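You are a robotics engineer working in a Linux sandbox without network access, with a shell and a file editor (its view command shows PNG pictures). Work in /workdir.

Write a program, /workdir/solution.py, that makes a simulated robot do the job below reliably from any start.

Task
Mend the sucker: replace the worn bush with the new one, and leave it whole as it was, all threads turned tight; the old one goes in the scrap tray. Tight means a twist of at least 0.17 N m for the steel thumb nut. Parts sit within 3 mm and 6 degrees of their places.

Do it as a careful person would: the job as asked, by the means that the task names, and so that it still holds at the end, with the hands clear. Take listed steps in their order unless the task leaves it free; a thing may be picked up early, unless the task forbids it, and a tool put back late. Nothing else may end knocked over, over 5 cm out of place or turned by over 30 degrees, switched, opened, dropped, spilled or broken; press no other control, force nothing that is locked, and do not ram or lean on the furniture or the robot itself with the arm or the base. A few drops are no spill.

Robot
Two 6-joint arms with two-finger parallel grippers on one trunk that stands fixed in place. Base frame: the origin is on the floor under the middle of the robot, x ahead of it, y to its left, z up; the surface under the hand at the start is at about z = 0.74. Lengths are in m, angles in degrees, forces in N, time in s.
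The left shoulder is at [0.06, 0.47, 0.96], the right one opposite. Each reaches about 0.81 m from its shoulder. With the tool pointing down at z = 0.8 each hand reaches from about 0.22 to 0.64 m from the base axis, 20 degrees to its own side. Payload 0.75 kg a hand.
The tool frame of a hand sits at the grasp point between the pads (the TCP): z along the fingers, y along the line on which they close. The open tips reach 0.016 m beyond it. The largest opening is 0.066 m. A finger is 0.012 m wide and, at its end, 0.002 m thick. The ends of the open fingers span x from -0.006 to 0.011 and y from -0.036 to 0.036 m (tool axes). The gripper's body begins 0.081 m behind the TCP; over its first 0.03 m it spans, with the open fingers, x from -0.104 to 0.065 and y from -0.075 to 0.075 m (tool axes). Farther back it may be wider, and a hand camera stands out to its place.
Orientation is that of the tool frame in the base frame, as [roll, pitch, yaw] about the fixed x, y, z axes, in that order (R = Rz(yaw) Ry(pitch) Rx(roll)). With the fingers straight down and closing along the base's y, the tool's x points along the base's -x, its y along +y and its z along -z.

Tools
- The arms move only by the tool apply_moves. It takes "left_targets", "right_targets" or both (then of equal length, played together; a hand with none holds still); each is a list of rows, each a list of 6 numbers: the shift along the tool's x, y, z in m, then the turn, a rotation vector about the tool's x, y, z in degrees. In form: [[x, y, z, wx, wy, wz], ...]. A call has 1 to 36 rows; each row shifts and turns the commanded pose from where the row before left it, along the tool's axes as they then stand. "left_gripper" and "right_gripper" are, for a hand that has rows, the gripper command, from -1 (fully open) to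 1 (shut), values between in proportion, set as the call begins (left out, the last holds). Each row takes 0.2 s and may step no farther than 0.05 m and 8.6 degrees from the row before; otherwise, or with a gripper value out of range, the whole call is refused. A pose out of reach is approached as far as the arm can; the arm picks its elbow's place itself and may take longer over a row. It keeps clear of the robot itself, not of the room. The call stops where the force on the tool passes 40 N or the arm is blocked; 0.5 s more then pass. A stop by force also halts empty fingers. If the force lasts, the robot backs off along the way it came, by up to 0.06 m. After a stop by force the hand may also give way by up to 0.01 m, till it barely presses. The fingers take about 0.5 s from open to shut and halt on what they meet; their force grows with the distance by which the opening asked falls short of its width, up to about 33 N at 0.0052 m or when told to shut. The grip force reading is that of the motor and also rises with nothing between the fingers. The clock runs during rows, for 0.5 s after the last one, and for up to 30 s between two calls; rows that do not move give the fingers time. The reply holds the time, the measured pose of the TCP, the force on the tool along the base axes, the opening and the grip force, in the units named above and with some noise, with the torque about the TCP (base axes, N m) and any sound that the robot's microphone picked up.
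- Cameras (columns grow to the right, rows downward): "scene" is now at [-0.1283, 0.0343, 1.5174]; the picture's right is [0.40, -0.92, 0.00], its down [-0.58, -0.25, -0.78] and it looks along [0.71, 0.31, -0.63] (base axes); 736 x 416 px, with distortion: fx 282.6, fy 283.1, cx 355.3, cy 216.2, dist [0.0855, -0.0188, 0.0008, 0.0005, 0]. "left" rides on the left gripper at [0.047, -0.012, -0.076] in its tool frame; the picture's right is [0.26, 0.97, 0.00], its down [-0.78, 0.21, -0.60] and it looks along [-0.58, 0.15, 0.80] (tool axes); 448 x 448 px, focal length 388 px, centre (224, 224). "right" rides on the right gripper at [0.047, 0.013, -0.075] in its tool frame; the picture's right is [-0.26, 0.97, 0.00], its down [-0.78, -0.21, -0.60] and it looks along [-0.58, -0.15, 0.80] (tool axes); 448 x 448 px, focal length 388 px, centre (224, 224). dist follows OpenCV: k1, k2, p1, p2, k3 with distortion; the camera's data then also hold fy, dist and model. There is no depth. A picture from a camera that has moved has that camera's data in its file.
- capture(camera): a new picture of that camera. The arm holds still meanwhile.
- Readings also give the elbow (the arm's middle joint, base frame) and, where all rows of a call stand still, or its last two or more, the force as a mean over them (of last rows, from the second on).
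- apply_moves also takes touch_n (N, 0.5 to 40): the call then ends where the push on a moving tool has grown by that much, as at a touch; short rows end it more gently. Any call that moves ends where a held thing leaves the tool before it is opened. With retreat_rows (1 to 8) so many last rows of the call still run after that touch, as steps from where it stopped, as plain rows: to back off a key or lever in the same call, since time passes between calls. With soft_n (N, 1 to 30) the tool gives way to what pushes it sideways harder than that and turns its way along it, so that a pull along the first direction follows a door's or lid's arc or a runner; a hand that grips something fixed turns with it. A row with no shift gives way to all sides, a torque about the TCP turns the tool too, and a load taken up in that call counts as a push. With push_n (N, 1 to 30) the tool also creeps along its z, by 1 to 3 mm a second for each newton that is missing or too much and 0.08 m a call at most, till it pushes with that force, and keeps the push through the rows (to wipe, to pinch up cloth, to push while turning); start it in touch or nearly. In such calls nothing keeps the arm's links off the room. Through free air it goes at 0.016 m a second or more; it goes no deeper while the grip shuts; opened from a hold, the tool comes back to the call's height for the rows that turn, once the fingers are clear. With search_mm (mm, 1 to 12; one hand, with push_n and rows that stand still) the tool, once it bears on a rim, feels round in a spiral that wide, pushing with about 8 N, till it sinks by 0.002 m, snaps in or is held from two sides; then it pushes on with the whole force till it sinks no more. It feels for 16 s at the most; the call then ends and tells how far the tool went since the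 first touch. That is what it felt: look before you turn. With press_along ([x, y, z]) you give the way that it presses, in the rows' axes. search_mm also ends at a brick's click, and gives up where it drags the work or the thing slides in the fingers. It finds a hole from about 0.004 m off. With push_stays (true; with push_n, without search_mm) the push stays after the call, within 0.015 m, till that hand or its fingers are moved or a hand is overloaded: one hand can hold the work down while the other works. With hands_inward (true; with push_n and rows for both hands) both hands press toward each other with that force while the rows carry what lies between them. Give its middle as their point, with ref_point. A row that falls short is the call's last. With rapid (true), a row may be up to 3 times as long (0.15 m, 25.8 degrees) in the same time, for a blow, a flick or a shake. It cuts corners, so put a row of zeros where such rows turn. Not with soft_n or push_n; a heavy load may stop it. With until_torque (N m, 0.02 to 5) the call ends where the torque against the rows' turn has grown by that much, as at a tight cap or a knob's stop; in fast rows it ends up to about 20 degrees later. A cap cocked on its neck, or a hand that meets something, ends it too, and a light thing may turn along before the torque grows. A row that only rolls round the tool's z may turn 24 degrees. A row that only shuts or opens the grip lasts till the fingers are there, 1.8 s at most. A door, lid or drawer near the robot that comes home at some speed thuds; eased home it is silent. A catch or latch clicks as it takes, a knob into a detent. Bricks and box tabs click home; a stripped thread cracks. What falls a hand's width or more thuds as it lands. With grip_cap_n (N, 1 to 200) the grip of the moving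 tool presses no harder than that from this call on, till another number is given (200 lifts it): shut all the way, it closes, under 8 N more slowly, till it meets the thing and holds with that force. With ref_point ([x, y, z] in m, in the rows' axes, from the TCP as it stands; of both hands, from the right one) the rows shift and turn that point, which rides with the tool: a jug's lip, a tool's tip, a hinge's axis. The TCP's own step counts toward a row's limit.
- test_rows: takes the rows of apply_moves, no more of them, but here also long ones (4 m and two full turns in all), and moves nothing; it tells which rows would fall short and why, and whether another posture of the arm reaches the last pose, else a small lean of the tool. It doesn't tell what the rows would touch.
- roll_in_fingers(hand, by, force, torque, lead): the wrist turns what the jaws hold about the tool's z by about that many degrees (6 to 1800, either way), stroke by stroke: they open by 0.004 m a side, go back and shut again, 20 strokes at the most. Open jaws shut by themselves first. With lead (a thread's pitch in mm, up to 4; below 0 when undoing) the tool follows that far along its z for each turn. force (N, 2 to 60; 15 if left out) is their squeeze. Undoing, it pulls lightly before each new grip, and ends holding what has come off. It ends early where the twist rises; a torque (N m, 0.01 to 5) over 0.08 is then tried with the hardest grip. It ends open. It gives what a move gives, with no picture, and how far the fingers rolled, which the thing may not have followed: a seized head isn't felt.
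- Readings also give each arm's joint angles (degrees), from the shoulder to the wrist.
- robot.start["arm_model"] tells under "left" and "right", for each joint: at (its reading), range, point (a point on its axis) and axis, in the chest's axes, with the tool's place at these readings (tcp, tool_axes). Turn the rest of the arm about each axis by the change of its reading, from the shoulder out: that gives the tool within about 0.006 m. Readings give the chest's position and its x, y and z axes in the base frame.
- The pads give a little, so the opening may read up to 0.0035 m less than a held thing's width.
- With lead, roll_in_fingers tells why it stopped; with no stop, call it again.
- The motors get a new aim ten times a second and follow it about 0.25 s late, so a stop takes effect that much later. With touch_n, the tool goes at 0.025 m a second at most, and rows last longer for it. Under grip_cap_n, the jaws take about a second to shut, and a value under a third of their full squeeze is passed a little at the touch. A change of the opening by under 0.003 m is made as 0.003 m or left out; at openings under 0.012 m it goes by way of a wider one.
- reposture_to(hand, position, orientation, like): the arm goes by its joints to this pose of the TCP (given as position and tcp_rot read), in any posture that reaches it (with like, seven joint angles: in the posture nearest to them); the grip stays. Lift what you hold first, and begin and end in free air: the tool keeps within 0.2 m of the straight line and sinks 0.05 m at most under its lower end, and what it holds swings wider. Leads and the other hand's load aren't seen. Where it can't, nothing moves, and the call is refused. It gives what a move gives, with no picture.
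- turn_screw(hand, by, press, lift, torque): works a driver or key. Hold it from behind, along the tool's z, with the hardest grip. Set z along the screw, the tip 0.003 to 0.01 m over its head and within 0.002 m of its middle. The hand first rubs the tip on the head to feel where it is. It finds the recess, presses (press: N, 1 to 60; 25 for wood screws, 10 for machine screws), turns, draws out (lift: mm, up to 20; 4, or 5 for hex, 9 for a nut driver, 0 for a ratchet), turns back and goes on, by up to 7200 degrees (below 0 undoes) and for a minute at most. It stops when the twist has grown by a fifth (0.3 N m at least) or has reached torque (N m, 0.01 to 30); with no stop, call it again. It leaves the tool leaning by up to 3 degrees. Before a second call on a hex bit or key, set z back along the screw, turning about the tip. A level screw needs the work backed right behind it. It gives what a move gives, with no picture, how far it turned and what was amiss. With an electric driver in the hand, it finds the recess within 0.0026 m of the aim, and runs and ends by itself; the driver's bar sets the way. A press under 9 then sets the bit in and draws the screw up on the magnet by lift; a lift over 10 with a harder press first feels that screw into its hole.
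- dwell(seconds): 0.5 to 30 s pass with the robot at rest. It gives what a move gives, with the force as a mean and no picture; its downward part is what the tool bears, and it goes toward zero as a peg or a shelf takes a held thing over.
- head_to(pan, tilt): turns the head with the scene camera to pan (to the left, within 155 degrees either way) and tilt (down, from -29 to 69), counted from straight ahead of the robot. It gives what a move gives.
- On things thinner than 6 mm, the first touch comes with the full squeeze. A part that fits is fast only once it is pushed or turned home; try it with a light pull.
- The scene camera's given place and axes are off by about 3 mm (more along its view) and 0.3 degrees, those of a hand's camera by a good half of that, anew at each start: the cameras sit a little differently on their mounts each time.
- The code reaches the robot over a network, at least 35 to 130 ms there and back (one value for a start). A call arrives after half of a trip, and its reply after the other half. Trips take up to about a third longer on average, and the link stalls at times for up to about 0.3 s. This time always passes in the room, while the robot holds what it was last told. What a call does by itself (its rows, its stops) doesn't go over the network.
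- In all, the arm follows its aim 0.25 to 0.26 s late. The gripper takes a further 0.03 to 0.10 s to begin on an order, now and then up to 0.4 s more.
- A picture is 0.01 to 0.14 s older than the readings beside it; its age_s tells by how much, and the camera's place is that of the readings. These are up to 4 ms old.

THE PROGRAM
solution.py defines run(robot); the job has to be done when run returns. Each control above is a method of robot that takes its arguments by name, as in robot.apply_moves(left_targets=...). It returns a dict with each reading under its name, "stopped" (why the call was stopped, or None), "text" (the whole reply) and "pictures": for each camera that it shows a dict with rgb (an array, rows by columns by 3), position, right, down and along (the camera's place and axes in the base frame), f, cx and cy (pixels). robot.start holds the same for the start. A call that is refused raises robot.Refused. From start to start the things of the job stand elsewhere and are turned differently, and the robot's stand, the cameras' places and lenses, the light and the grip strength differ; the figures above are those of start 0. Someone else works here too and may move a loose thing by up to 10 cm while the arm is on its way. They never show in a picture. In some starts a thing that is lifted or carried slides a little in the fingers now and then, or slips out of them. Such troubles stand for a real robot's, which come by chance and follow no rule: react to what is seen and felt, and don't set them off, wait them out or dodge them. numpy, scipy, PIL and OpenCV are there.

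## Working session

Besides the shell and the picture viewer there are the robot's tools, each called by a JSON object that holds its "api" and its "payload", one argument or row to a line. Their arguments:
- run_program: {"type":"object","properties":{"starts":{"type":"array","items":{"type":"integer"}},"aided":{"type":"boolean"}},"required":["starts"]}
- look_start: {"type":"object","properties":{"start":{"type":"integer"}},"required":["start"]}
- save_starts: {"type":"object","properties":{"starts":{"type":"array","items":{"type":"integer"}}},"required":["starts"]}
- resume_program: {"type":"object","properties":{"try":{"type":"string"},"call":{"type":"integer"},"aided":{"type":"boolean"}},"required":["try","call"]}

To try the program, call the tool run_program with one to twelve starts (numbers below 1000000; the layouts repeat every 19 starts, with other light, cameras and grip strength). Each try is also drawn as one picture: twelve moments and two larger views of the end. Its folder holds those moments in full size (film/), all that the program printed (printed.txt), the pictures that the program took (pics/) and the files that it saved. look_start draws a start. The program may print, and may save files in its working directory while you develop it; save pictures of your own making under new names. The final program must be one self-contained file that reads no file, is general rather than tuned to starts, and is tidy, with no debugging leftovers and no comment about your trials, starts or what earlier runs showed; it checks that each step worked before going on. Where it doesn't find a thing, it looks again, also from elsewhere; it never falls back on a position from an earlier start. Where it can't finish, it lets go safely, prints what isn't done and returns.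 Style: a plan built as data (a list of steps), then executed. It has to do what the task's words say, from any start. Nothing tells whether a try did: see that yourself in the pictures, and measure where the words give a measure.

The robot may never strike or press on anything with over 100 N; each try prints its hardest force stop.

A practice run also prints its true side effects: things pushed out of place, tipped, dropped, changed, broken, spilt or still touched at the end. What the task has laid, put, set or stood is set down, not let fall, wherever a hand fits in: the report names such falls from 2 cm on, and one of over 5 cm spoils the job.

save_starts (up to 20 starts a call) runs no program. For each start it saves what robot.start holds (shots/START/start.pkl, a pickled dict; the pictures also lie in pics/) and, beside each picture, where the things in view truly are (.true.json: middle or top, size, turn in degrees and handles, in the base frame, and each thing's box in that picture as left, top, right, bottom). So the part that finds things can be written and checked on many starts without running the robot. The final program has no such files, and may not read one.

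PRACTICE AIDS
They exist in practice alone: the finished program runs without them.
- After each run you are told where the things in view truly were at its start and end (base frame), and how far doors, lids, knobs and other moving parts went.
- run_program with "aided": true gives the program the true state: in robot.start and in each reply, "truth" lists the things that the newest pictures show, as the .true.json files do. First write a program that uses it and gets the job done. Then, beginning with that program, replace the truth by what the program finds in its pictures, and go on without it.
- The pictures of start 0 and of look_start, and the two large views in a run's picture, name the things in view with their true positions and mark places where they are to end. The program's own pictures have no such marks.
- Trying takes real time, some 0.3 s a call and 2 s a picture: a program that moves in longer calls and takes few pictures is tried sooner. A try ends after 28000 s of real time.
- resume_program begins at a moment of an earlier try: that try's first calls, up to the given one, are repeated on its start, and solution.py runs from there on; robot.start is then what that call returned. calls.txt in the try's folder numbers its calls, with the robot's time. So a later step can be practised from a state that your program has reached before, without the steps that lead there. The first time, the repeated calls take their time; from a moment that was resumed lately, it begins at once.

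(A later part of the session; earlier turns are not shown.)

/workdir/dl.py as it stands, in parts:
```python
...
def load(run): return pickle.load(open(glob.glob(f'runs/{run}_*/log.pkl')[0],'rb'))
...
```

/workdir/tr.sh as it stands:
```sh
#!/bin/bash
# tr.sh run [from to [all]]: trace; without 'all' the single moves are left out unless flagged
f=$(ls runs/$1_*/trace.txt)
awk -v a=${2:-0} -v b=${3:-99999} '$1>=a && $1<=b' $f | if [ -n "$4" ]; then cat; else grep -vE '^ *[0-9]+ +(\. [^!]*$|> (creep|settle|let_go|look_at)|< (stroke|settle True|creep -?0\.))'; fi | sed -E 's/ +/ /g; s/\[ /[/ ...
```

```bash
cd /workdir && cat src/p4_eyes.py src/p1b_parts.py
```

```text
# ---------------------------------------------------------------- what is where

ON_BENCH = spread_of([4, 4, 3], [1.2, 1.2, 6])
ON_PIN = spread_of([2, 2, 2], [2, 2, 1])
IN_FINGERS = spread_of([2, 1, 2], [3, 5, 2])
PISTON_PLAY = spread_of([0.4, 0.4, 2], [2.5, 2.5, 1])


def upright(frame):
    return yawed(yaw_of(frame), frame[:3, 3])


def bearing_of(point, origin):
    return np.degrees(np.arctan2(point[1] - origin[1], point[0] - origin[0]))


class Bench:
    """The robot's knowledge of the bench, and the looking that keeps it true."""

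    def __init__(self, robot):
        self.robot = robot
        self.arms = {side: Arm(robot, side) for side in ("left", "right")}
        self.arm, self.helper = self.arms.values()
        self.parts = make_parts()
        self.piston = self.parts["piston"]
        self.sucker = self.tray = self.room = None
        self.held, self.hold, self.heading, self.lean = None, None, 0.0, 0

    def seat_of(self, part, rise=0.0):
        return self.sucker @ shift(z=rise) @ part.seat

    def rise_of(self, part):
        return part.place[2, 3] - self.seat_of(part)[2, 3]

    def known_parts(self, but=None):
        if self.held:
            self.held.place = self.arm.tool @ self.hold
        return [part for part in self.parts.values() if part.place is not None and part is not but]

    def obstacles(self, but=None):
        things = [(BODY_BULK, self.sucker)] + [(part.bulk, part.place) for part in self.known_parts(but)]
        return things + ([] if self.tray is None else [(TRAY_BULK, self.tray)])

    def solids(self, view, but=None):
        """All that may hide a part, in the camera's frame."""
        things = [(BODY, self.sucker)] + [(part.shapes, part.place) for part in self.known_parts(but)]
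        return [(shapes, inv(view.camera) @ place) for shapes, place in things]

    def sight(self, rough=False):
        """Take a picture, and correct the arm's readings by the sucker if it shows."""
        arm = self.arm
        doubt = arm.doubt()
        view = arm.look()
        parts = self.known_parts()
        group = [(BODY, np.eye(4))] + [(p.shapes, inv(self.sucker) @ p.place) for p in parts if p.firm]
        loose = [(p.shapes, inv(view.camera) @ p.place) for p in parts if not p.firm]
        axes = np.kron(np.eye(2), self.sucker[:3, :3])
        found = view.fit(group, inv(view.camera) @ self.sucker, axes.T @ doubt @ axes,
                         apply(inv(self.sucker), arm.tool[:3, 3]), loose, 80 if rough else 10, rough)
        view.anchored = found.score > 0.3 and found.count > 100 or found.score > 0.6 and found.count > 40 and not rough
        if view.anchored:
            arm.learn(self.sucker @ inv(found.frame) @ inv(arm.mount), axes @ found.information @ axes.T)
            view.camera = arm.tool @ arm.mount
        if self.held:
            self.see_held(view)
        return view

    def best_fit(self, part, view, places, spread, about, reach=0):
        """The part's pose in the camera's frame, if it shows near one of the places."""
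        solids = self.solids(view, part)
        fits = [view.fit([(part.shapes, np.eye(4))], inv(view.camera) @ place, spread, about, solids, reach)
                for place in places]
        for found in sorted(fits, key=lambda fit: -fit.score * np.sqrt(fit.count)):
            if found.score > 0.35 and not view.lacks(apply(found.frame, part.face()), part.colour, solids):
                return found.frame
        return None

    def see_held(self, view):
        """Find how the held part sits in the fingers."""
        part = self.held
        frame = self.best_fit(part, view, [self.arm.tool @ self.hold], IN_FINGERS, UP * part.grip[1], 16)
        if frame is not None:
            self.hold = self.arm.mount @ frame
        part.place = self.arm.tool @ self.hold

    def locate(self, part, view):
        """Find a part on its pin or near its last known place on the bench."""
        if part is self.piston:
            places = [part.place] + [self.seat_of(part, rise) for rise in (0, 4, 8, 12)]
            frame = self.best_fit(part, view, places, PISTON_PLAY, UP * 10)
        elif part.mounted:
            places = [part.place] + [self.seat_of(part, rise) for rise in (0, 3, 6, 9)]
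            frame = self.best_fit(part, view, places, ON_PIN, part.middle)
            if frame is None:
                frame = self.best_fit(part, view, places[1:], ON_PIN, part.middle, 16)
        else:
            frame = self.best_fit(part, view, [upright(part.place)], ON_BENCH, part.middle, 24)
        if frame is not None:
            part.place = view.camera @ frame
        return frame is not None

    def scan(self, part, view):
        """Search a whole picture for a part that stands on the bench."""
        rests = [yawed(yaw) for yaw in ([0] if part.round else range(0, 180, 12))]
        found = []
        for point in view.ground_points(TABLE + part.height / 2, 48):
            for rest in rests:
                frame = inv(view.camera) @ shift(*point[:2], TABLE) @ rest
                edges = view.edges([(part.shapes, np.eye(4))], frame)
                if len(edges) > 30:
                    merit, by = view.best_shift(edges[::1 + len(edges) // 150], frame, 26)
                    pixel = view.project(apply(frame, part.middle)) + by
                    found.append((merit, shift(*view.ground_at(pixel, point[2])[:2], TABLE) @ rest))
        taken = self.obstacles(part)
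        places = [place for _, place in sorted(found, key=lambda pair: -pair[0])
                  if distance_to(place[None, :3, 3], taken)[0] > 4]
        frame = self.best_fit(part, view, places[:10], ON_BENCH, part.middle)
        if frame is not None:
            part.place, part.mounted = view.camera @ frame, False
        return frame is not None

    def look_at(self, point, distance, turn=0, rough=False):
        """Look at a point from so far, turned by so much from the arm's own bearing."""
        arm = self.arm
        for lean in (0, 10, 20, 30):
            tool = yawed(bearing_of(point, arm.chain.shoulder) + turn) @ pose(leaning(lean))
            tool[:3, 3] = point - apply(tool @ arm.mount, np.array([0, -0.15, 1]) * distance)
            tool[2, 3] = max(tool[2, 3], TRAVEL_HEIGHT)
            if arm.chain.spare(tool) > 0:
                break
        arm.travel(tool, **({} if self.held else {"opening": FULL_OPENING}))
        return self.sight(rough)

    def search(self, part):
        """Look for a part all round where it was last known to be."""
        last = (self.sucker if part.place is None else part.place)[:3, 3] * [1, 1, 0] + UP * TABLE
        rounds = [(0, 0, 260, turn) for turn in (0, 50, -50)]
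        rounds += [(x, y, 280, 0) for x, y in ((100, 0), (0, 150), (-130, 0), (0, -150), (-130, 150), (-130, -150))]
        for x, y, distance, turn in rounds:
            view = self.look_at(last + [x, y, 0], distance, turn)
            if part.place is not None and self.locate(part, view) or self.scan(part, view):
                return
        raise Trouble(f"the {part.name} is nowhere to be seen")

    def scene(self):
        return Scene(self.robot.capture(camera="scene")["pictures"]["scene"])

    def calibrate(self):
        """Find the error of the working arm's readings by looking at the sucker from two sides."""
        arm = self.arm
        arm.anchor = self.sucker[:3, 3]
        target = arm.anchor + UP * 60
        seen = [self.look_at(target, 280, 0, rough=True).anchored]
        arm.find_mount()
        seen += [self.look_at(target, 210, turn, rough=True).anchored for turn in (-40, 20)]
        return sum(seen) >= 2


# ---------------------------------------------------------------- the sucker and its parts
# The sucker's frame: on the bench under the piston, x along the cover plate, the label facing -y.
# A part's frame: at the middle of its foot.

STUD_X, STUD_TOP, PISTON_TOP, THREAD_LENGTH, THREAD_PITCH = 45.0, 78.6, 109.0, 6.0, 1.0
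BODY = [Block(59.8, 24, 16.7, 50, [(0, 12.5)]), Block(64.2, 27.2, 0, 16.7), Block(86.5, 11.5, 0, 6.2),
        loop([(-35, -24.1, 23), (35, -24.1, 23), (35, -24.1, 43), (-35, -24.1, 43)])]
BODY += [Round([(6.9, 50), (6.9, 60.4), (2.8, 60.5), (2.8, STUD_TOP - 0.9), (1.9, STUD_TOP)], x=x)
         for x in (-STUD_X, STUD_X)]
PISTON = [Round([(6, 14), (6, 68.6), (5, 69.6), (4, 69.7), (4, 92), (3, 93)])]
CUP = [Round([(9.3, 0), (9.3, 10), (16, 15), (16, 16.6)], 4.0, mouth=12.2)]
RING = [Round([(9.05, 0), (9.05, 13.2)], 4.3)]
NUT = [Round([(11.8, 0), (11.8, 12.1)], 3.1)]
PLATE = [Block(58, 19, 0, 7.6, [(0, 10.5), (-STUD_X, 3.5), (STUD_X, 3.5)])]
BUSH = [Round([(12, 0), (12, 12), (17, 12.1), (17, 22.1), (9.9, 22.2), (9.9, 30)], 6.5)]

# What the hand has to keep clear of: (x, y, half length, half width, rounding, top).
BODY_BULK = [(0, 0, 64, 27, 0, 17), (0, 0, 87, 12, 0, 11), (0, 0, 60, 24, 0, 50), (0, 0, 2, 36, 4, 42)]
BODY_BULK += [(x, 0, 0, 0, radius, top) for x in (-STUD_X, STUD_X) for radius, top in ((7, 61), (3, 79))]
TRAY_BULK = [(0, 0, 0, 0, 75, 26)]
TRAY_FLOOR = TABLE + 4


class Part:
    """A part and how it is handled.

    grip is where the pads take it (aside, up), seat its place on the sucker and pin the height of
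    what it slides over there. swing is how far the hand may be turned from the sucker's x axis.
    A firm part is known to sit still on the sucker, and serves as a landmark.
    """

    def __init__(self, name, shapes, colour, width, height, grip, seat, pin, swing, force, wiggle, bulk=None):
        self.name, self.shapes, self.colour, self.width, self.height = name, shapes, colour, width, height
        self.grip, self.seat, self.pin = grip, seat, pin
        self.swing, self.force, self.wiggle = swing, force, wiggle
        self.waist = 2 * shapes[0].r[0] if shapes is CUP else width
        self.round = isinstance(shapes[0], Round)
        self.bulk = bulk or [(0, 0, 0, 0, width / 2, height)]
        self.radius = max(row[2] + row[4] for row in self.bulk)
        self.middle = UP * height / 2
        self.place, self.mounted, self.firm = None, False, False

    def hold(self, lean):
        """The part's pose in the tool frame when it is taken with the fingers leaning so."""
        rot = leaning(lean)
        return inv(pose(rot, UP * self.grip[1] - rot @ (PADS + [self.grip[0], 0, 0])))

    def face(self):
        """Points on the part's upper face."""
        if self.round:
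            return circle(0, self.height, (self.shapes[0].r[-1] + self.shapes[0].bore) / 2)[:, :3]
        return np.array([(x, y, self.height) for x in range(-50, 51, 10) for y in (-14, 14)], float)


def make_parts():
    rod = [(0, 0, 0, 0, 6, 70), (0, 0, 0, 0, 4, 93)]
    slab = [(0, 0, 58, 19, 0, 8)]
    parts = [Part("piston", PISTON, plain, 8, 93, (2, 88), shift(z=16), 50, 90, 12, 8, rod),
             Part("cup", CUP, red, 32, 16.6, (2, 12), shift(z=99), PISTON_TOP, 90, 32, 0),
             Part("ring", RING, plain, 18, 13.2, (2, 8), shift(z=85.6), PISTON_TOP, 90, 10, 8),
             Part("first nut", NUT, plain, 23.6, 12.1, (0.5, 9), shift(-STUD_X, 0, 68.1), STUD_TOP, 35, 6, 0),
             Part("second nut", NUT, plain, 23.6, 12.1, (0.5, 9), shift(STUD_X, 0, 68.1), STUD_TOP, 35, 6, 0),
             Part("plate", PLATE, blue, 38, 7.6, (2.5, 5.5), shift(z=60.5), STUD_TOP, 0, 12, 1.5, slab),
             Part("worn bush", BUSH, brown, 34, 30, (2, 18), shift(z=38), PISTON_TOP, 50, 30, 8),
             Part("new bush", BUSH, brass, 34, 30, (2, 18), shift(z=38), PISTON_TOP, 50, 26, 8)]
    return {part.name: part for part in parts}


def hand_points(opening):
    """Points on the fingers and on the underside of the gripper, in the tool frame."""
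    corners = [finger_corners(opening, side) for side in (-1, 1)]
    ends = np.vstack([np.stack([c[:4], c[4:]], 1) for c in corners])
    ends = np.vstack([ends, (ends[[0, 1, 4, 5]] + ends[[2, 3, 6, 7]]) / 2])
    points = [np.linspace(tip, root, 15) for tip, root in ends]
    for x0, x1, half, z in ((-30, 30, 75, -81), (30, 66, 30, -70), (-104, -30, 35, -88)):
        points.append([(x, y, z) for x in np.linspace(x0, x1, 7) for y in np.linspace(-half, half, half // 5)])
    return np.vstack(points)


def distance_to(points, obstacles):
    """How far each point is from the nearest of the obstacles, given as (bulk, place)."""
    out = np.full(len(points), np.inf)
    for bulk, place in obstacles:
        local = apply(inv(place), points)
        for x, y, half_x, half_y, rounding, top in bulk:
            aside = np.maximum(np.abs(local[:, :2] - [x, y]) - [half_x, half_y], 0)
            aside = np.maximum(np.hypot(*aside.T) - rounding, 0)
            out = np.minimum(out, np.hypot(aside, np.maximum(local[:, 2] - top, 0)))
    return out
```

```bash
cd /workdir && cat src/p1_shapes.py src/p2_vision.py src/p2b_scene.py
```

```text
"""Mend the sucker: strip it, swap the worn bush for the new one, and build it up again.

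Lengths are in mm. The arm's readings are corrected by fitting edge models of the sucker and its
parts to the hand camera's pictures; contact is told by the hand falling behind its command.
"""
import cv2
import numpy as np
from scipy.spatial.transform import Rotation

TABLE = 740.0
UP = np.array([0.0, 0.0, 1.0])
PADS = np.array([0.0, 0.0, 12.0])


class Trouble(Exception):
    """A step could not be done."""


class Slip(Trouble):
    """The part has left the fingers."""


# ---------------------------------------------------------------- poses

def pose(rot=np.eye(3), at=(0, 0, 0)):
    out = np.eye(4)
    out[:3, :3], out[:3, 3] = rot, at
    return out


def shift(x=0.0, y=0.0, z=0.0):
    return pose(at=(x, y, z))


def expm(vector):
    return cv2.Rodrigues(np.asarray(vector, float))[0]


def logm(rot):
    return Rotation.from_matrix(rot).as_rotvec()


def yawed(degrees, at=(0, 0, 0)):
    return pose(expm(UP * np.radians(degrees)), at)


def yaw_of(frame):
    return np.degrees(np.arctan2(frame[1, 0], frame[0, 0]))


def wrap(degrees, period=360):
    return (degrees + period / 2) % period - period / 2


def inv(frame):
    return pose(frame[:3, :3].T, -frame[:3, :3].T @ frame[:3, 3])


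def apply(frame, points):
    return points @ frame[:3, :3].T + frame[:3, 3]


def twist(step, about):
    """The motion by step (shift, rotation vector) about a point."""
    rot = expm(step[3:])
    return pose(rot, about - rot @ about + step[:3])


def nudged(frame, step):
    """The frame moved by step (shift, rotation vector in world axes) about its own origin."""
    return pose(expm(step[3:]) @ frame[:3, :3], frame[:3, 3] + step[:3])


def gap(to, start):
    """The step that takes start to `to`, as nudged uses it."""
    return np.r_[to[:3, 3] - start[:3, 3], logm(to[:3, :3] @ start[:3, :3].T)]


def leaning(lean):
    """Tool axes with the fingers down and leaning by so many degrees toward +x, camera behind."""
    return expm([0, -np.radians(lean), 0]) @ np.diag([-1.0, 1.0, -1.0])


def cross_matrix(v):
    return np.cross(np.eye(3), v)


# ---------------------------------------------------------------- shapes
# A shape tells which points are inside it, and lists its edges as rows (point, direction).

def circle(x, z, radius, step=1.5):
    a = np.linspace(0, 2 * np.pi, max(14, int(2 * np.pi * radius / step)), endpoint=False)
    return np.c_[x + radius * np.cos(a), radius * np.sin(a), 0 * a + z, -np.sin(a), np.cos(a), 0 * a]


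def line(a, b, step=2.5):
    a, b = np.array(a, float), np.array(b, float)
    length = np.linalg.norm(b - a)
    n = max(2, int(length / step))
    return np.c_[a + np.outer((np.arange(n) + 0.5) / n, b - a), np.tile((b - a) / length, (n, 1))]


class Round:
    """A turned shape: (radius, height) from the foot up, with a bore, standing at x."""

    def __init__(self, profile, bore=0.0, x=0.0, mouth=None):
        self.r, self.z = np.array(profile, float).T
        self.bore, self.x = bore, x
        self.mouth = self.z[-1] if mouth is None else mouth

    def inside(self, points, margin=0.25):
        r, z = np.hypot(points[..., 0] - self.x, points[..., 1]), points[..., 2]
        outer = np.minimum(np.interp(z - margin, self.z, self.r), np.interp(z + margin, self.z, self.r))
        inner = self.bore + margin if self.bore else -1
        if self.mouth < self.z[-1]:
            inner = np.interp(z + margin, [self.mouth, self.z[-1]], [inner, self.r[-1] - 1])
        return (z > self.z[0] + margin) & (z < self.z[-1] - margin) & (r < outer - margin) & (r > inner)

    def edges(self, eye):
        out = [circle(self.x, z, r) for r, z in zip(self.r, self.z)]
        if self.bore:
            out.append(circle(self.x, self.mouth, self.bore, 1.0))
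        away, bearing = np.hypot(eye[0] - self.x, eye[1]), np.arctan2(eye[1], eye[0] - self.x)
        for r0, r1, z0, z1 in zip(self.r, self.r[1:], self.z, self.z[1:]):
            if z1 - z0 < 1.5:
                continue
            k = (r0 + (r1 - r0) * (eye[2] - z0) / (z1 - z0)) / away
            if abs(k) < 0.98:
                for a in (bearing + np.arccos(k), bearing - np.arccos(k)):
                    c, s = np.cos(a), np.sin(a)
                    out.append(line([self.x + r0 * c, r0 * s, z0], [self.x + r1 * c, r1 * s, z1], 1.2))
        return out


class Block:
    """A box about the z axis, with upright holes (x, radius)."""

    def __init__(self, half_x, half_y, foot, top, holes=()):
        self.low, self.high = np.array([-half_x, -half_y, foot]), np.array([half_x, half_y, top])
        self.holes = holes

    def inside(self, points, margin=0.25):
        out = ((points > self.low + margin) & (points < self.high - margin)).all(-1)
        for x, radius in self.holes:
            out &= np.hypot(points[..., 0] - x, points[..., 1]) > radius + margin
        return out

    def edges(self, eye):
        (x0, y0, foot), (x1, y1, top) = self.low, self.high
        corners = [(x0, y0), (x1, y0), (x1, y1), (x0, y1)]
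        out = [circle(x, top, radius, 1.0) for x, radius in self.holes]
        for p, q in zip(corners, corners[1:] + corners[:1]):
            out += [line([*p, foot], [*q, foot]), line([*p, top], [*q, top]), line([*p, foot], [*p, top])]
        return out


class Outline:
    """Bare edges, given by their ends; they hide nothing."""

    def __init__(self, lines, step=2.0):
        self.lines = [line(a, b, step) for a, b in lines]

    def inside(self, points):
        return np.zeros(points.shape[:-1], bool)

    def edges(self, eye):
        return self.lines


def loop(corners):
    return Outline(zip(corners, corners[1:] + corners[:1]))


def finger_corners(width, side, back=-55.0):
    """Corners of one finger in the tool frame: four at its tip, four farther back."""
    tip = np.array([[7.6, 0, 16], [7.6, 3.6, 16], [-1.8, 0, 16], [-1.8, 3.6, 16]])
    root = np.array([[15.1, 3.5, -20], [15.1, 18.5, -20], [-14.7, 3.5, -20], [-14.7, 18.5, -20]])
    corners = np.vstack([tip, tip + (root - tip) * (16 - back) / 36])
    return (corners + [0, width / 2, 0]) * [1, side, 1]


def finger_outline(width):
    both = [finger_corners(width, side, -20.0) for side in (-1, 1)]
    return Outline([(c[i], c[j]) for c in both for i, j in ((1, 5), (2, 6), (0, 2))], 1.0)



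# ---------------------------------------------------------------- colours

def ratios(rgb):
    """Red over green and green over blue, as logarithms."""
    logs = np.log(np.asarray(rgb, np.float32) + 8)
    return logs[..., 0] - logs[..., 1], logs[..., 1] - logs[..., 2]


def red(rgb):
    warm, yellow = ratios(rgb)
    return (warm > 0.45) & (yellow < 0.6 * warm)


def blue(rgb):
    warm, yellow = ratios(rgb)
    return (warm + yellow < -0.45) & (yellow < -0.15)


def brass(rgb):
    warm, yellow = ratios(rgb)
    return (yellow > 0.4) & (warm > 0.05) & (warm < 0.8 * yellow)


def brown(rgb):
    warm, yellow = ratios(rgb)
    return (warm + yellow > 0.3) & (np.asarray(rgb)[..., 0] < 150) & ~red(rgb)


def plain(rgb):
    return ~(red(rgb) | blue(rgb) | brass(rgb))

# ---------------------------------------------------------------- fitting shapes to a picture

RAY_STEPS = np.cumsum(np.linspace(0.5, 3.5, 64))


def camera_pose(picture):
    axes = np.array([picture["right"], picture["down"], picture["along"]]).T
    return pose(Rotation.from_matrix(axes).as_matrix(), 1000 * np.array(picture["position"]))


class Fit:
    """Where a thing lies in the camera's frame, the share of its edges found, and how sure it is."""

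    def __init__(self, frame, score=0.0, count=0, information=np.zeros((6, 6))):
        self.frame, self.score, self.count, self.information = frame, score, count, information


class View:
    """One picture of a hand camera."""

    def __init__(self, picture):
        self.rgb = picture["rgb"]
        self.f, self.centre = picture["f"], np.array([picture["cx"], picture["cy"]]) - 0.5
        self.smooth = cv2.GaussianBlur(self.rgb.astype(np.float32), (0, 0), 0.7)
        slopes = np.linalg.norm(cv2.Sobel(self.smooth, cv2.CV_32F, 1, 0), axis=2) / 8 / np.sqrt(3)
        self.faint = max(2.5, 8 * np.percentile(slopes, 30))
        self.hidden = np.zeros(self.rgb.shape[:2], np.uint8)
        self.camera = camera_pose(picture)
        self.maps, self.anchored = None, False

    def project(self, points):
        return points[..., :2] / points[..., 2:] * self.f + self.centre

    def ground_at(self, pixel, height):
        """The point at a height that shows at a pixel."""
        ray = self.camera[:3, :3] @ np.r_[(pixel - self.centre) / self.f, 1]
        return self.camera[:3, 3] + ray * (height - self.camera[2, 3]) / min(ray[2], -1e-3)

    def ground_points(self, height, step):
        """Points at a height, so many pixels apart, that are near enough to show a part."""
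        rows, columns = (range(step // 2, size, step) for size in self.hidden.shape)
        points = [self.ground_at(np.array([x, y]), height) for y in rows for x in columns]
        return [point for point in points if np.linalg.norm(point - self.camera[:3, 3]) < 450]

    def lacks(self, points, colour, solids):
        """Whether many of the visible points (camera frame) have not got a colour."""
        x, y = np.round(self.project(points[self.unblocked(points, solids)])).astype(int).T
        return colour(self.smooth[y, x]).sum() < 0.55 * len(x)

    def hide_fingers(self, tool, width):
        for side in (-1, 1):
            corners = self.project(apply(tool, finger_corners(width, side))).astype(np.int32)
            cv2.fillConvexPoly(self.hidden, cv2.convexHull(corners), 1)
        self.hidden = cv2.dilate(self.hidden, np.ones((7, 7), np.uint8))

    def unblocked(self, points, solids):
        """Which points (camera frame) are in the picture, with no finger or solid before them."""
        pixels = self.project(points)
        ok = (points[:, 2] > 20) & (pixels > 4).all(1) & (pixels < np.array(self.hidden.shape[::-1]) - 5).all(1)
        ok[ok] = self.hidden[pixels[ok, 1].astype(int), pixels[ok, 0].astype(int)] == 0
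        seen = points[ok]
        rays = seen[:, None] * np.maximum(1 - RAY_STEPS / np.linalg.norm(seen, axis=1)[:, None], 0.05)[..., None]
        free = np.ones(len(seen), bool)
        for shapes, frame in solids:
            local = apply(inv(frame), rays)
            for shape in shapes:
                free &= ~shape.inside(local).any(1)
        ok[ok] = free
        return ok

    def edges(self, group, frame, others=()):
        """The visible edges of a group of (shapes, place in the group) that lies at frame."""
        rows = []
        for shapes, place in group:
            eye = inv(frame @ place)[:3, 3]
            own = np.vstack([edge for shape in shapes for edge in shape.edges(eye)])
            rows.append(np.c_[apply(place, own[:, :3]), own[:, 3:] @ place[:3, :3].T])
        rows = np.vstack(rows)
        solids = [(shapes, frame @ place) for shapes, place in group] + list(others)
        return rows[self.unblocked(apply(frame, rows[:, :3]), solids)]

    def across(self, edges, frame):
        """Edge points in the camera's frame, their pixels, and the unit normals in the picture."""
        points = apply(frame, edges[:, :3])
        pixels = self.project(points)
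        along = self.project(points + 0.1 * edges[:, 3:] @ frame[:3, :3].T) - pixels
        along /= np.linalg.norm(along, axis=1)[:, None] + 1e-12
        return points, pixels, np.c_[-along[:, 1], along[:, 0]]

    def steps_across(self, pixels, normals, reach):
        """Offsets along the normals at which the colour steps, and the weight (0 to 1) of each."""
        s = np.arange(-reach - 1.5, reach + 1.6, 0.5)
        profile = 0
        for k in (-1.2, 0, 1.2):
            at = (pixels + k * normals[:, ::-1] * [1, -1])[:, None] + s[:, None] * normals[:, None]
            at = at.astype(np.float32)
            profile = profile + cv2.remap(self.smooth, at[..., 0], at[..., 1], cv2.INTER_CUBIC,
                                          borderMode=cv2.BORDER_REPLICATE) / 3
        slope = np.linalg.norm(profile[:, 2:] - profile[:, :-2], axis=2) / np.sqrt(3)
        a, b, c = slope[:, :-2], slope[:, 1:-1], slope[:, 2:]
        peak = (b > a) & (b >= c) & (b > self.faint / 2)
        offsets = s[2:-2] + peak * 0.25 * (a - c) / np.minimum(a - 2 * b + c, -1e-6)
        return offsets, peak * b ** 2 / (b ** 2 + self.faint ** 2)

    def refine(self, edges, frame, prior, stiffness, about, scales):
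        """Pull the edges onto the picture's, at ever finer scales, against a spring to the prior."""
        for scale in scales:
            points, pixels, normals = self.across(edges, frame)
            offsets, strength = self.steps_across(pixels, normals, max(2, int(2 * scale + 0.5)))
            by_point = np.c_[normals * self.f, -(normals * (pixels - self.centre)).sum(1)] / points[:, 2:]
            by_point = by_point @ frame[:3, :3]
            jacobian = np.c_[by_point, np.cross(edges[:, :3] - about, by_point)]
            moved = inv(prior) @ frame
            stretch = np.r_[apply(moved, about) - about, logm(moved[:3, :3])]
            step = np.zeros(6)
            for _ in range(4):
                weights = strength * np.exp(-0.5 * ((offsets - (jacobian @ step)[:, None]) / scale) ** 2)
                total = weights.sum(1) + 1e-9
                trust = total / (total + 0.25) / (4 * max(scale, 1.0) ** 2)
                information = jacobian.T @ (jacobian * trust[:, None])
                pull = jacobian.T @ (trust * (weights * offsets).sum(1) / total)
                step = np.linalg.solve(information + stiffness, pull - stiffness @ stretch)
            frame = frame @ twist(step, about)
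        return Fit(frame, weights.max(1).mean(), len(edges), information)

    def edge_maps(self):
        """Blurred maps of edge strength for twelve directions."""
        if self.maps is None:
            gx, gy = (cv2.Sobel(self.smooth, cv2.CV_32F, *d) / 8 for d in ((1, 0), (0, 1)))
            power = (gx ** 2 + gy ** 2).mean(2)
            self.maps = []
            for a in np.arange(12) * np.pi / 12:
                share = ((gx * np.cos(a) + gy * np.sin(a)) ** 2).mean(2) / (power + 1e-3)
                strength = (share ** 4 * power / (power + self.faint ** 2) * (self.hidden == 0)).astype(np.float32)
                self.maps.append(cv2.GaussianBlur(strength, (0, 0), 2) - cv2.GaussianBlur(strength, (0, 0), 12))
        return self.maps

    def best_shift(self, edges, frame, reach):
        """The merit and the size of the shift in the picture that lays the edges best."""
        _, pixels, normals = self.across(edges, frame)
        maps = np.pad(self.edge_maps(), ((0, 0), (reach, reach), (reach, reach)))
        bins = np.round(np.arctan2(normals[:, 1], normals[:, 0]) / (np.pi / 12)).astype(int) % 12
        merit = np.zeros((reach + 1, reach + 1))
        for (x, y), k in zip(np.round(pixels).astype(int), bins):
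            if 0 <= x < self.hidden.shape[1] and 0 <= y < self.hidden.shape[0]:
                merit += maps[k, y:y + 2 * reach + 1:2, x:x + 2 * reach + 1:2]
        row, column = np.unravel_index(merit.argmax(), merit.shape)
        return merit.max(), 2 * np.array([column, row]) - reach

    def guesses(self, edges, frame, about, reach, swing):
        """Likely poses round frame: nearer, farther, rolled, and shifted by up to reach pixels."""
        middle = apply(frame, about)
        sight = middle / np.linalg.norm(middle)
        found = []
        for roll in (-4, 0, 4) if swing else (0,):
            for far in (-0.1, -0.05, 0, 0.05, 0.1) if swing else (0,):
                trial = twist(np.r_[middle * far, np.radians(roll) * sight], middle) @ frame
                merit, by = self.best_shift(edges[::1 + len(edges) // 400], trial, reach)
                ray = np.r_[(self.project(middle) + by - self.centre) / self.f, 1]
                found.append((merit, pose(expm(np.cross(sight, ray / np.linalg.norm(ray)))) @ trial))
        return [trial for _, trial in sorted(found, key=lambda pair: -pair[0])[:4]]

    def fit(self, group, prior, spread, about, others=(), reach=0, swing=False):
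        """Find a group near its prior pose; spread is that pose's covariance about a point of it."""
        stiffness, about = np.linalg.inv(spread), np.array(about, float)
        edges = self.edges(group, prior, others)
        best = Fit(prior)
        if len(edges) < 20:
            return best
        for frame in [prior] + (self.guesses(edges, prior, about, reach, swing) if reach else []):
            found = Fit(frame)
            for scales in ((5, 4, 3, 2) if swing else (3, 2), (2, 1.5, 1, 1, 0.7, 0.7)):
                edges = self.edges(group, found.frame, others)
                found = self.refine(edges, found.frame, prior, stiffness, about, scales) \
                    if len(edges) >= 20 else Fit(frame)
            if found.score * np.sqrt(found.count) > 1.02 * best.score * np.sqrt(best.count):
                best = found
        return best


def spread_of(shifts, turns):
    return np.diag(np.r_[shifts, np.radians(turns)] ** 2)



# ---------------------------------------------------------------- the scene camera

class Scene:
    """One picture of the scene camera, resampled as maps of level planes."""

    CELL = 3.0
    GRID = np.stack(np.meshgrid(np.arange(120, 900, CELL), np.arange(-450, 700, CELL), indexing="ij"), -1)

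    def __init__(self, picture):
        self.rgb, self.camera = picture["rgb"], camera_pose(picture)
        self.lens = np.array([[picture["f"], 0, picture["cx"] - 0.5],
                              [0, picture.get("fy", picture["f"]), picture["cy"] - 0.5], [0, 0, 1]])
        self.distortion = np.array(picture.get("dist", np.zeros(5)), float)

    def colours(self, points):
        """The colours seen at a two-dimensional array of points."""
        seen = apply(inv(self.camera), points.reshape(-1, 3))
        pixels = cv2.projectPoints(seen, np.zeros(3), np.zeros(3), self.lens, self.distortion)[0]
        pixels = pixels.reshape(*points.shape[:2], 2).astype(np.float32)
        return cv2.remap(self.rgb, pixels[..., 0], pixels[..., 1], cv2.INTER_LINEAR)

    def plane(self, height):
        return self.colours(np.dstack([self.GRID, np.full(self.GRID.shape[:2], TABLE + height)]))

    def patches(self, colour, height, least, most):
        """The points of each patch of a colour whose area on a plane lies between two bounds."""
        count, labels, stats, _ = cv2.connectedComponentsWithStats(colour(self.plane(height)).astype(np.uint8))
        return [self.GRID[labels == k] for k in range(1, count) if least < stats[k, 4] * self.CELL ** 2 < most]

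    def suckers(self):
        """Likely poses of the sucker, the best first: a red cup over a blue plate."""
        plate = np.array([(x, y, z) for x in range(-56, 57, 8) for y, z in ((-19, 63), (-15, 68), (15, 68))], float)
        beside = np.array([(x, y, 66) for x in range(-56, 57, 16) for y in (-32, 30)] +
                          [(x, y, 66) for x in (-68, 68) for y in range(-16, 17, 8)], float)
        found = []
        for cup in self.patches(red, 112, 300, 2500):
            places = [yawed(yaw, [*cup.mean(0) + (x, y), TABLE])
                      for yaw in range(-180, 0, 2) for x in (-6, -3, 0, 3, 6) for y in (-6, -3, 0, 3, 6)]
            inner, outer = (np.clip(-sum(ratios(self.colours(np.array([apply(p, points) for p in places])))), 0, 1)
                            for points in (plate, beside))
            merit = inner.mean(1) - outer.mean(1)
            found.append((merit.max(), places[merit.argmax()]))
        return [place for merit, place in sorted(found, key=lambda pair: -pair[0]) if merit > 0.1]

    def trays(self):
        """Places of red patches of the scrap tray's size, the largest first."""
        patches = sorted(self.patches(red, 14, 6000, 25000), key=len, reverse=True)
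        middles = [cv2.minAreaRect(patch.astype(np.float32))[0] for patch in patches]
        return [shift(x, y, TABLE) for x, y in middles]

    def bushes(self):
        return [shift(*patch.mean(0), TABLE) for patch in self.patches(brass, 20, 250, 2200)]

    def room(self):
        """For each cell of the grid, how far the bare bench reaches round it."""
        logs = np.log(cv2.medianBlur(self.plane(0), 5).astype(np.float32) + 8)
        smooth = np.linalg.norm([cv2.Sobel(logs, cv2.CV_32F, *d) / 8 for d in ((1, 0), (0, 1))], axis=(0, 3)) < 0.045
        count, labels = cv2.connectedComponents(smooth.astype(np.uint8), connectivity=4)
        ahead = (np.abs(self.GRID - [400, 150]) < [130, 250]).all(2) & smooth
        bench = labels == np.bincount(labels[ahead], minlength=1).argmax()
        count, labels, stats, _ = cv2.connectedComponentsWithStats((~bench).astype(np.uint8))
        bench |= stats[labels, 4] < 30
        return cv2.distanceTransform(np.pad(bench, 1).astype(np.uint8), cv2.DIST_L2, 5)[1:-1, 1:-1] * self.CELL
```

```bash
cd /workdir && ./tr.sh 028 639 654 all; ls runs/028*; cat runs/028*/calls.txt | tail -20 | cut -c1-200
```

```text
 641 == 12 @call 641 clock 828.0
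 641 ##### screw_on first nut
 641 > carry_to_pin first nut
 641 < stance (0.00,-44.61,0)
 641 > reach_for first nut 
 641 < stance (0.00,-38.58,0)
 642 . pads [-45.2 -116.3 38.6] hd -39 lag [-0. -0.6 -0.7 0.2 0.4 -0.4] eff -6.5 w 38.3 g 0 F [2. -4. 5.] Tz 0.05 tw 0.00 
 643 < sight 0.00/0 LOOSE corr [0. 0. 0.] [0. 0. 0.]
 643 < locate first nut True 0.74/112 foot [-47.5 -116.5 -0.5] mid [-47.6 -116.5] tilt 0.8 | true [-47. -117.] foot 0 tilt 0
 644 . pads [-48.8 -116.3 16. ] hd -38 lag [-0. -0.9 -0.3 0.2 0.2 -0.2] eff -9.7 w 38.3 g 0 F [2. -2. 4.] Tz 0.06 tw 0.02 
 645 < sight 0.00/0 LOOSE corr [0. 0. 0.] [0. 0. 0.]
 645 < locate first nut True 0.61/112 foot [-47.4 -116.6 0.3] mid [-47.4 -116.6] tilt 0.6 | true [-47. -117.] foot 0 tilt 0
 645 > creep @[-47. -116.6 21.3] force=3 near=1
 646 . pads [-49.9 -116.3 11.5] hd -38 lag [-0. -0.8 -0.1 0.2 0.3 -0.1] eff -8.5 w 38.3 g 0 F [-2. 2. 5.] Tz 0.1 tw 0.04 
 647 . pads [-50. -116.3 7.5] hd -38 lag [-0.1 -0.6 0.1 0.2 0.2 -0.1] eff -6.7 w 38.3 g 0 F [-5. 4. 4.] Tz 0.07 tw 0.03 
 647 < creep -1.79
 647 > settle @[-47. -116.6 21.3]
 648 . pads [-48. -115.6 7. ] hd -38 lag [-0. -0.5 0. -0.1 0.3 0.4] eff -5.7 w 38.3 g 0 F [-3. 4. 4.] Tz 0.1 tw 0.06 
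 648 < settle None
 649 . pads [-47.9 -115.7 7. ] hd -38 lag [-0. -0.5 0. -0.1 0.3 0.1] eff -5.7 w 22.1 g 33 F [-4. 4. 4.] Tz 0.05 tw 0.02 
 650 . pads [-48.7 -115.7 7. ] hd -39 lag [-0. -0. 0. 0. 0.2 -0.2] eff -0.0 w 22.1 g 33 F [-5. 3. -1.] Tz -0.04 tw -0.03 
 651 . foot [-51.5 -116.4 17.4] hd -39 lag [0. 0.9 0.3 -0.1 -0. -0.2] eff 10.0 w 22.1 g 34 F [-1. 0. -9.] Tz -0.05 tw -0.05 
 652 < see_held first nut 0.61/68 moved [-0.3 0.3 -0.6] [1.3 -2.1 0. ] foot [-51.5 -115.9 16.8] tilt 1.7 | true [-52. -117.] foot 17 tilt 1
 652 < sight 0.00/0 LOOSE corr [0. 0. 0.] [0. 0. 0.]
 652 < stance (0.00,-44.61,0)
 654 . foot [-48.5 -116.3 85.3] hd -39 lag [-0. 0. -0. -0. 0.1 -0. ] eff 0.1 w 0.0 g 24 F [-2. 1. -3.] Tz -0.02 tw -0.01 
 654 < carry_to_pin RAISED Slip the part has left the fingers
 654 STEP RAISED the part has left the fingers
 654 Traceback (most recent call last):
calls.txt
film
film.png
log.pkl
pics
printed.txt
solution.py
trace.txt
635 823.7 s apply_moves
636 824.5 s apply_moves
637 825.8 s apply_moves
638 827.2 s apply_moves
639 827.2 s capture
640 828.0 s reposture_to
641 828.8 s reposture_to
642 833.6 s apply_moves
643 833.6 s capture
644 835.2 s apply_moves
645 835.2 s capture
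646 836.1 s apply_moves
647 836.9 s apply_moves
648 837.7 s apply_moves
649 839.0 s apply_moves
650 839.8 s apply_moves
651 841.1 s apply_moves
652 841.2 s capture
653 843.1 s apply_moves
654 843.9 s reposture_to
```

```bash
cd /workdir && cat dl.py; python3 - <<'E'
import pickle
d=pickle.load(open('runs/028_start0/log.pkl','rb'))
for n,name,kw,r in d['log'][-3:]:
    print(n,name,r['text'][:1200]); print()
E
cat runs/028*/printed.txt
```

```text
import pickle,sys,glob
exec(open('src/p1_shapes.py').read());exec(open('src/p1b_parts.py').read());exec(open('src/p2_vision.py').read());exec(open('src/p2b_scene.py').read());exec(open('src/p3_arm.py').read())
np.set_printoptions(suppress=True,linewidth=200,precision=2)
def load(run): return pickle.load(open(glob.glob(f'runs/{run}_*/log.pkl')[0],'rb'))
def extra(reply): return ' | '.join(l for l in reply['text'].split('\n') if not l.startswith(('left_','right_','chest','head','clock','left joints','right joints')))
def rd(r,s='left'): return pose(Rotation.from_euler('xyz',r[s+'_tcp_rot'],degrees=True).as_matrix(),1000*np.array(r[s+'_position']))
def dump(run,a,b):
    D=load(run);c=rd(D['start']);ch=Chain(D['start'],'left')
    for n,name,kw,r in D['log']:
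        c0=c
        for row in kw.get('left_targets',[]): c=c@pose(expm(np.radians(row[3:])),1000*np.array(row[:3]))
        if a<=n<=b and 'left_position' in r:
            q=ch.inverse(rd(r),np.radians(r['left_joint angles'])[JOINTS])
            print(n,name[:5],len(kw.get('left_targets',[])),'dcmd',np.round(c[:3,3]-c0[:3,3],1),'read',rd(r)[:3,3],'lag',np.round(np.degrees(q-ch.inverse(c,q)),1),'F',r['left_ft_force'],r['left_gripper_width'],extra(r)[:150])
def picture(D,n):
    p=[p for k,c,p in D['pics'] if k==n][0]
    return {**p,'rgb':cv2.imdecode(p['rgb'],1)}
652 capture taken

653 apply_moves clock: 843.1
left_position: [0.3941, 0.204, 0.8436]
left_tcp_rot: [177.1, -0.5, 137.5]
left_ft_force: [-1.7, 0.9, 0.2]
left_torque: [0.0, 0.04, 0.03]
left_gripper_width: 0.0
left_grip_force: 23.1
left_joint angles: [39.9, 24.4, 0.0, 99.1, -3.5, 57.0, -0.7]
left_elbow: [0.1969, 0.356, 1.2091]
right_position: [0.3303, -0.3558, 0.9969]
right_tcp_rot: [177.7, 0.7, -178.8]
right_ft_force: [1.7, 1.5, 2.0]
right_torque: [-0.13, 0.27, -0.02]
right_gripper_width: 0.0491
right_grip_force: 0.2
right_joint angles: [21.6, -11.9, 0.0, 115.3, 2.0, 75.2, 19.8]
right_elbow: [0.057, -0.471, 1.2658]
left joints allow a turn about the tool's z of: [170.0, -170.0]
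chest position: [0.0001, 0.0002, 0.96]
chest axes: [[1.0, 0.0, 0.0], [0.0, 1.0, 0.0], [0.0, 0.0, 1.0]]
head pan, tilt: [23.6, 39.2]
stopped in row 4 (left hand): the held thing left the tool; the commanded pose is now the measured one

654 reposture_to clock: 843.9
left_position: [0.3939, 0.2042, 0.8436]
left_tcp_rot: [177.1, -0.6, 137.5]
left_ft_force: [-1.6, 1.2, -2.9]
left_torque: [-0.27, -0.23, -0.02]
left_gripper_width: 0.0
left_grip_force: 23.5
left_joint angles: [39.9, 24.4, 0.0, 99.1, -3.5, 57.1, -0.7]
left_elbow: [0.1969, 0.356, 1.2091]
right_position: [0.3303, -0.3558, 0.9969]
right_tcp_rot: [177.7, 0.7, -178.8]
right_ft_force: [1.0, -0.2, 2.9]
right_torque: [-0.14, 0.3, 0.04]
right_gripper_width: 0.0491
right_grip_force: 0.0
right_joint angles: [21.6, -11.9, 0.0, 115.3, 2.0, 75.2, 19.8]
right_elbow: [0.057, -0.471, 1.2658]
chest position: [0.0001, 0.0002, 0.96]
chest axes: [[1.0, 0.0, 0.0], [0.0, 1.0, 0.0], [0.0, 0.0, 1.0]]
head pan, tilt: [23.6, 39.2]

12 screw_on ('first nut',) @641; [654: the part has left the fingers] t self.send(rows, **options):
           ~~~~~~~~~^^^^^^^^^^^^^^^^^
  File "solution.py", line 1571, in _logged_send
    try: return _send(a, commands, opening, **o)
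                ~~~~~^^^^^^^^^^^^^^^^^^^^^^^^^^^
  File "solution.py", line 737, in send
    raise Slip("the part has left the fingers")
<run_path>.Slip: the part has left the fingers


calls 654 pictures 3 real 12 clock 843.9
```

View /workdir/runs/028_start0/film.png

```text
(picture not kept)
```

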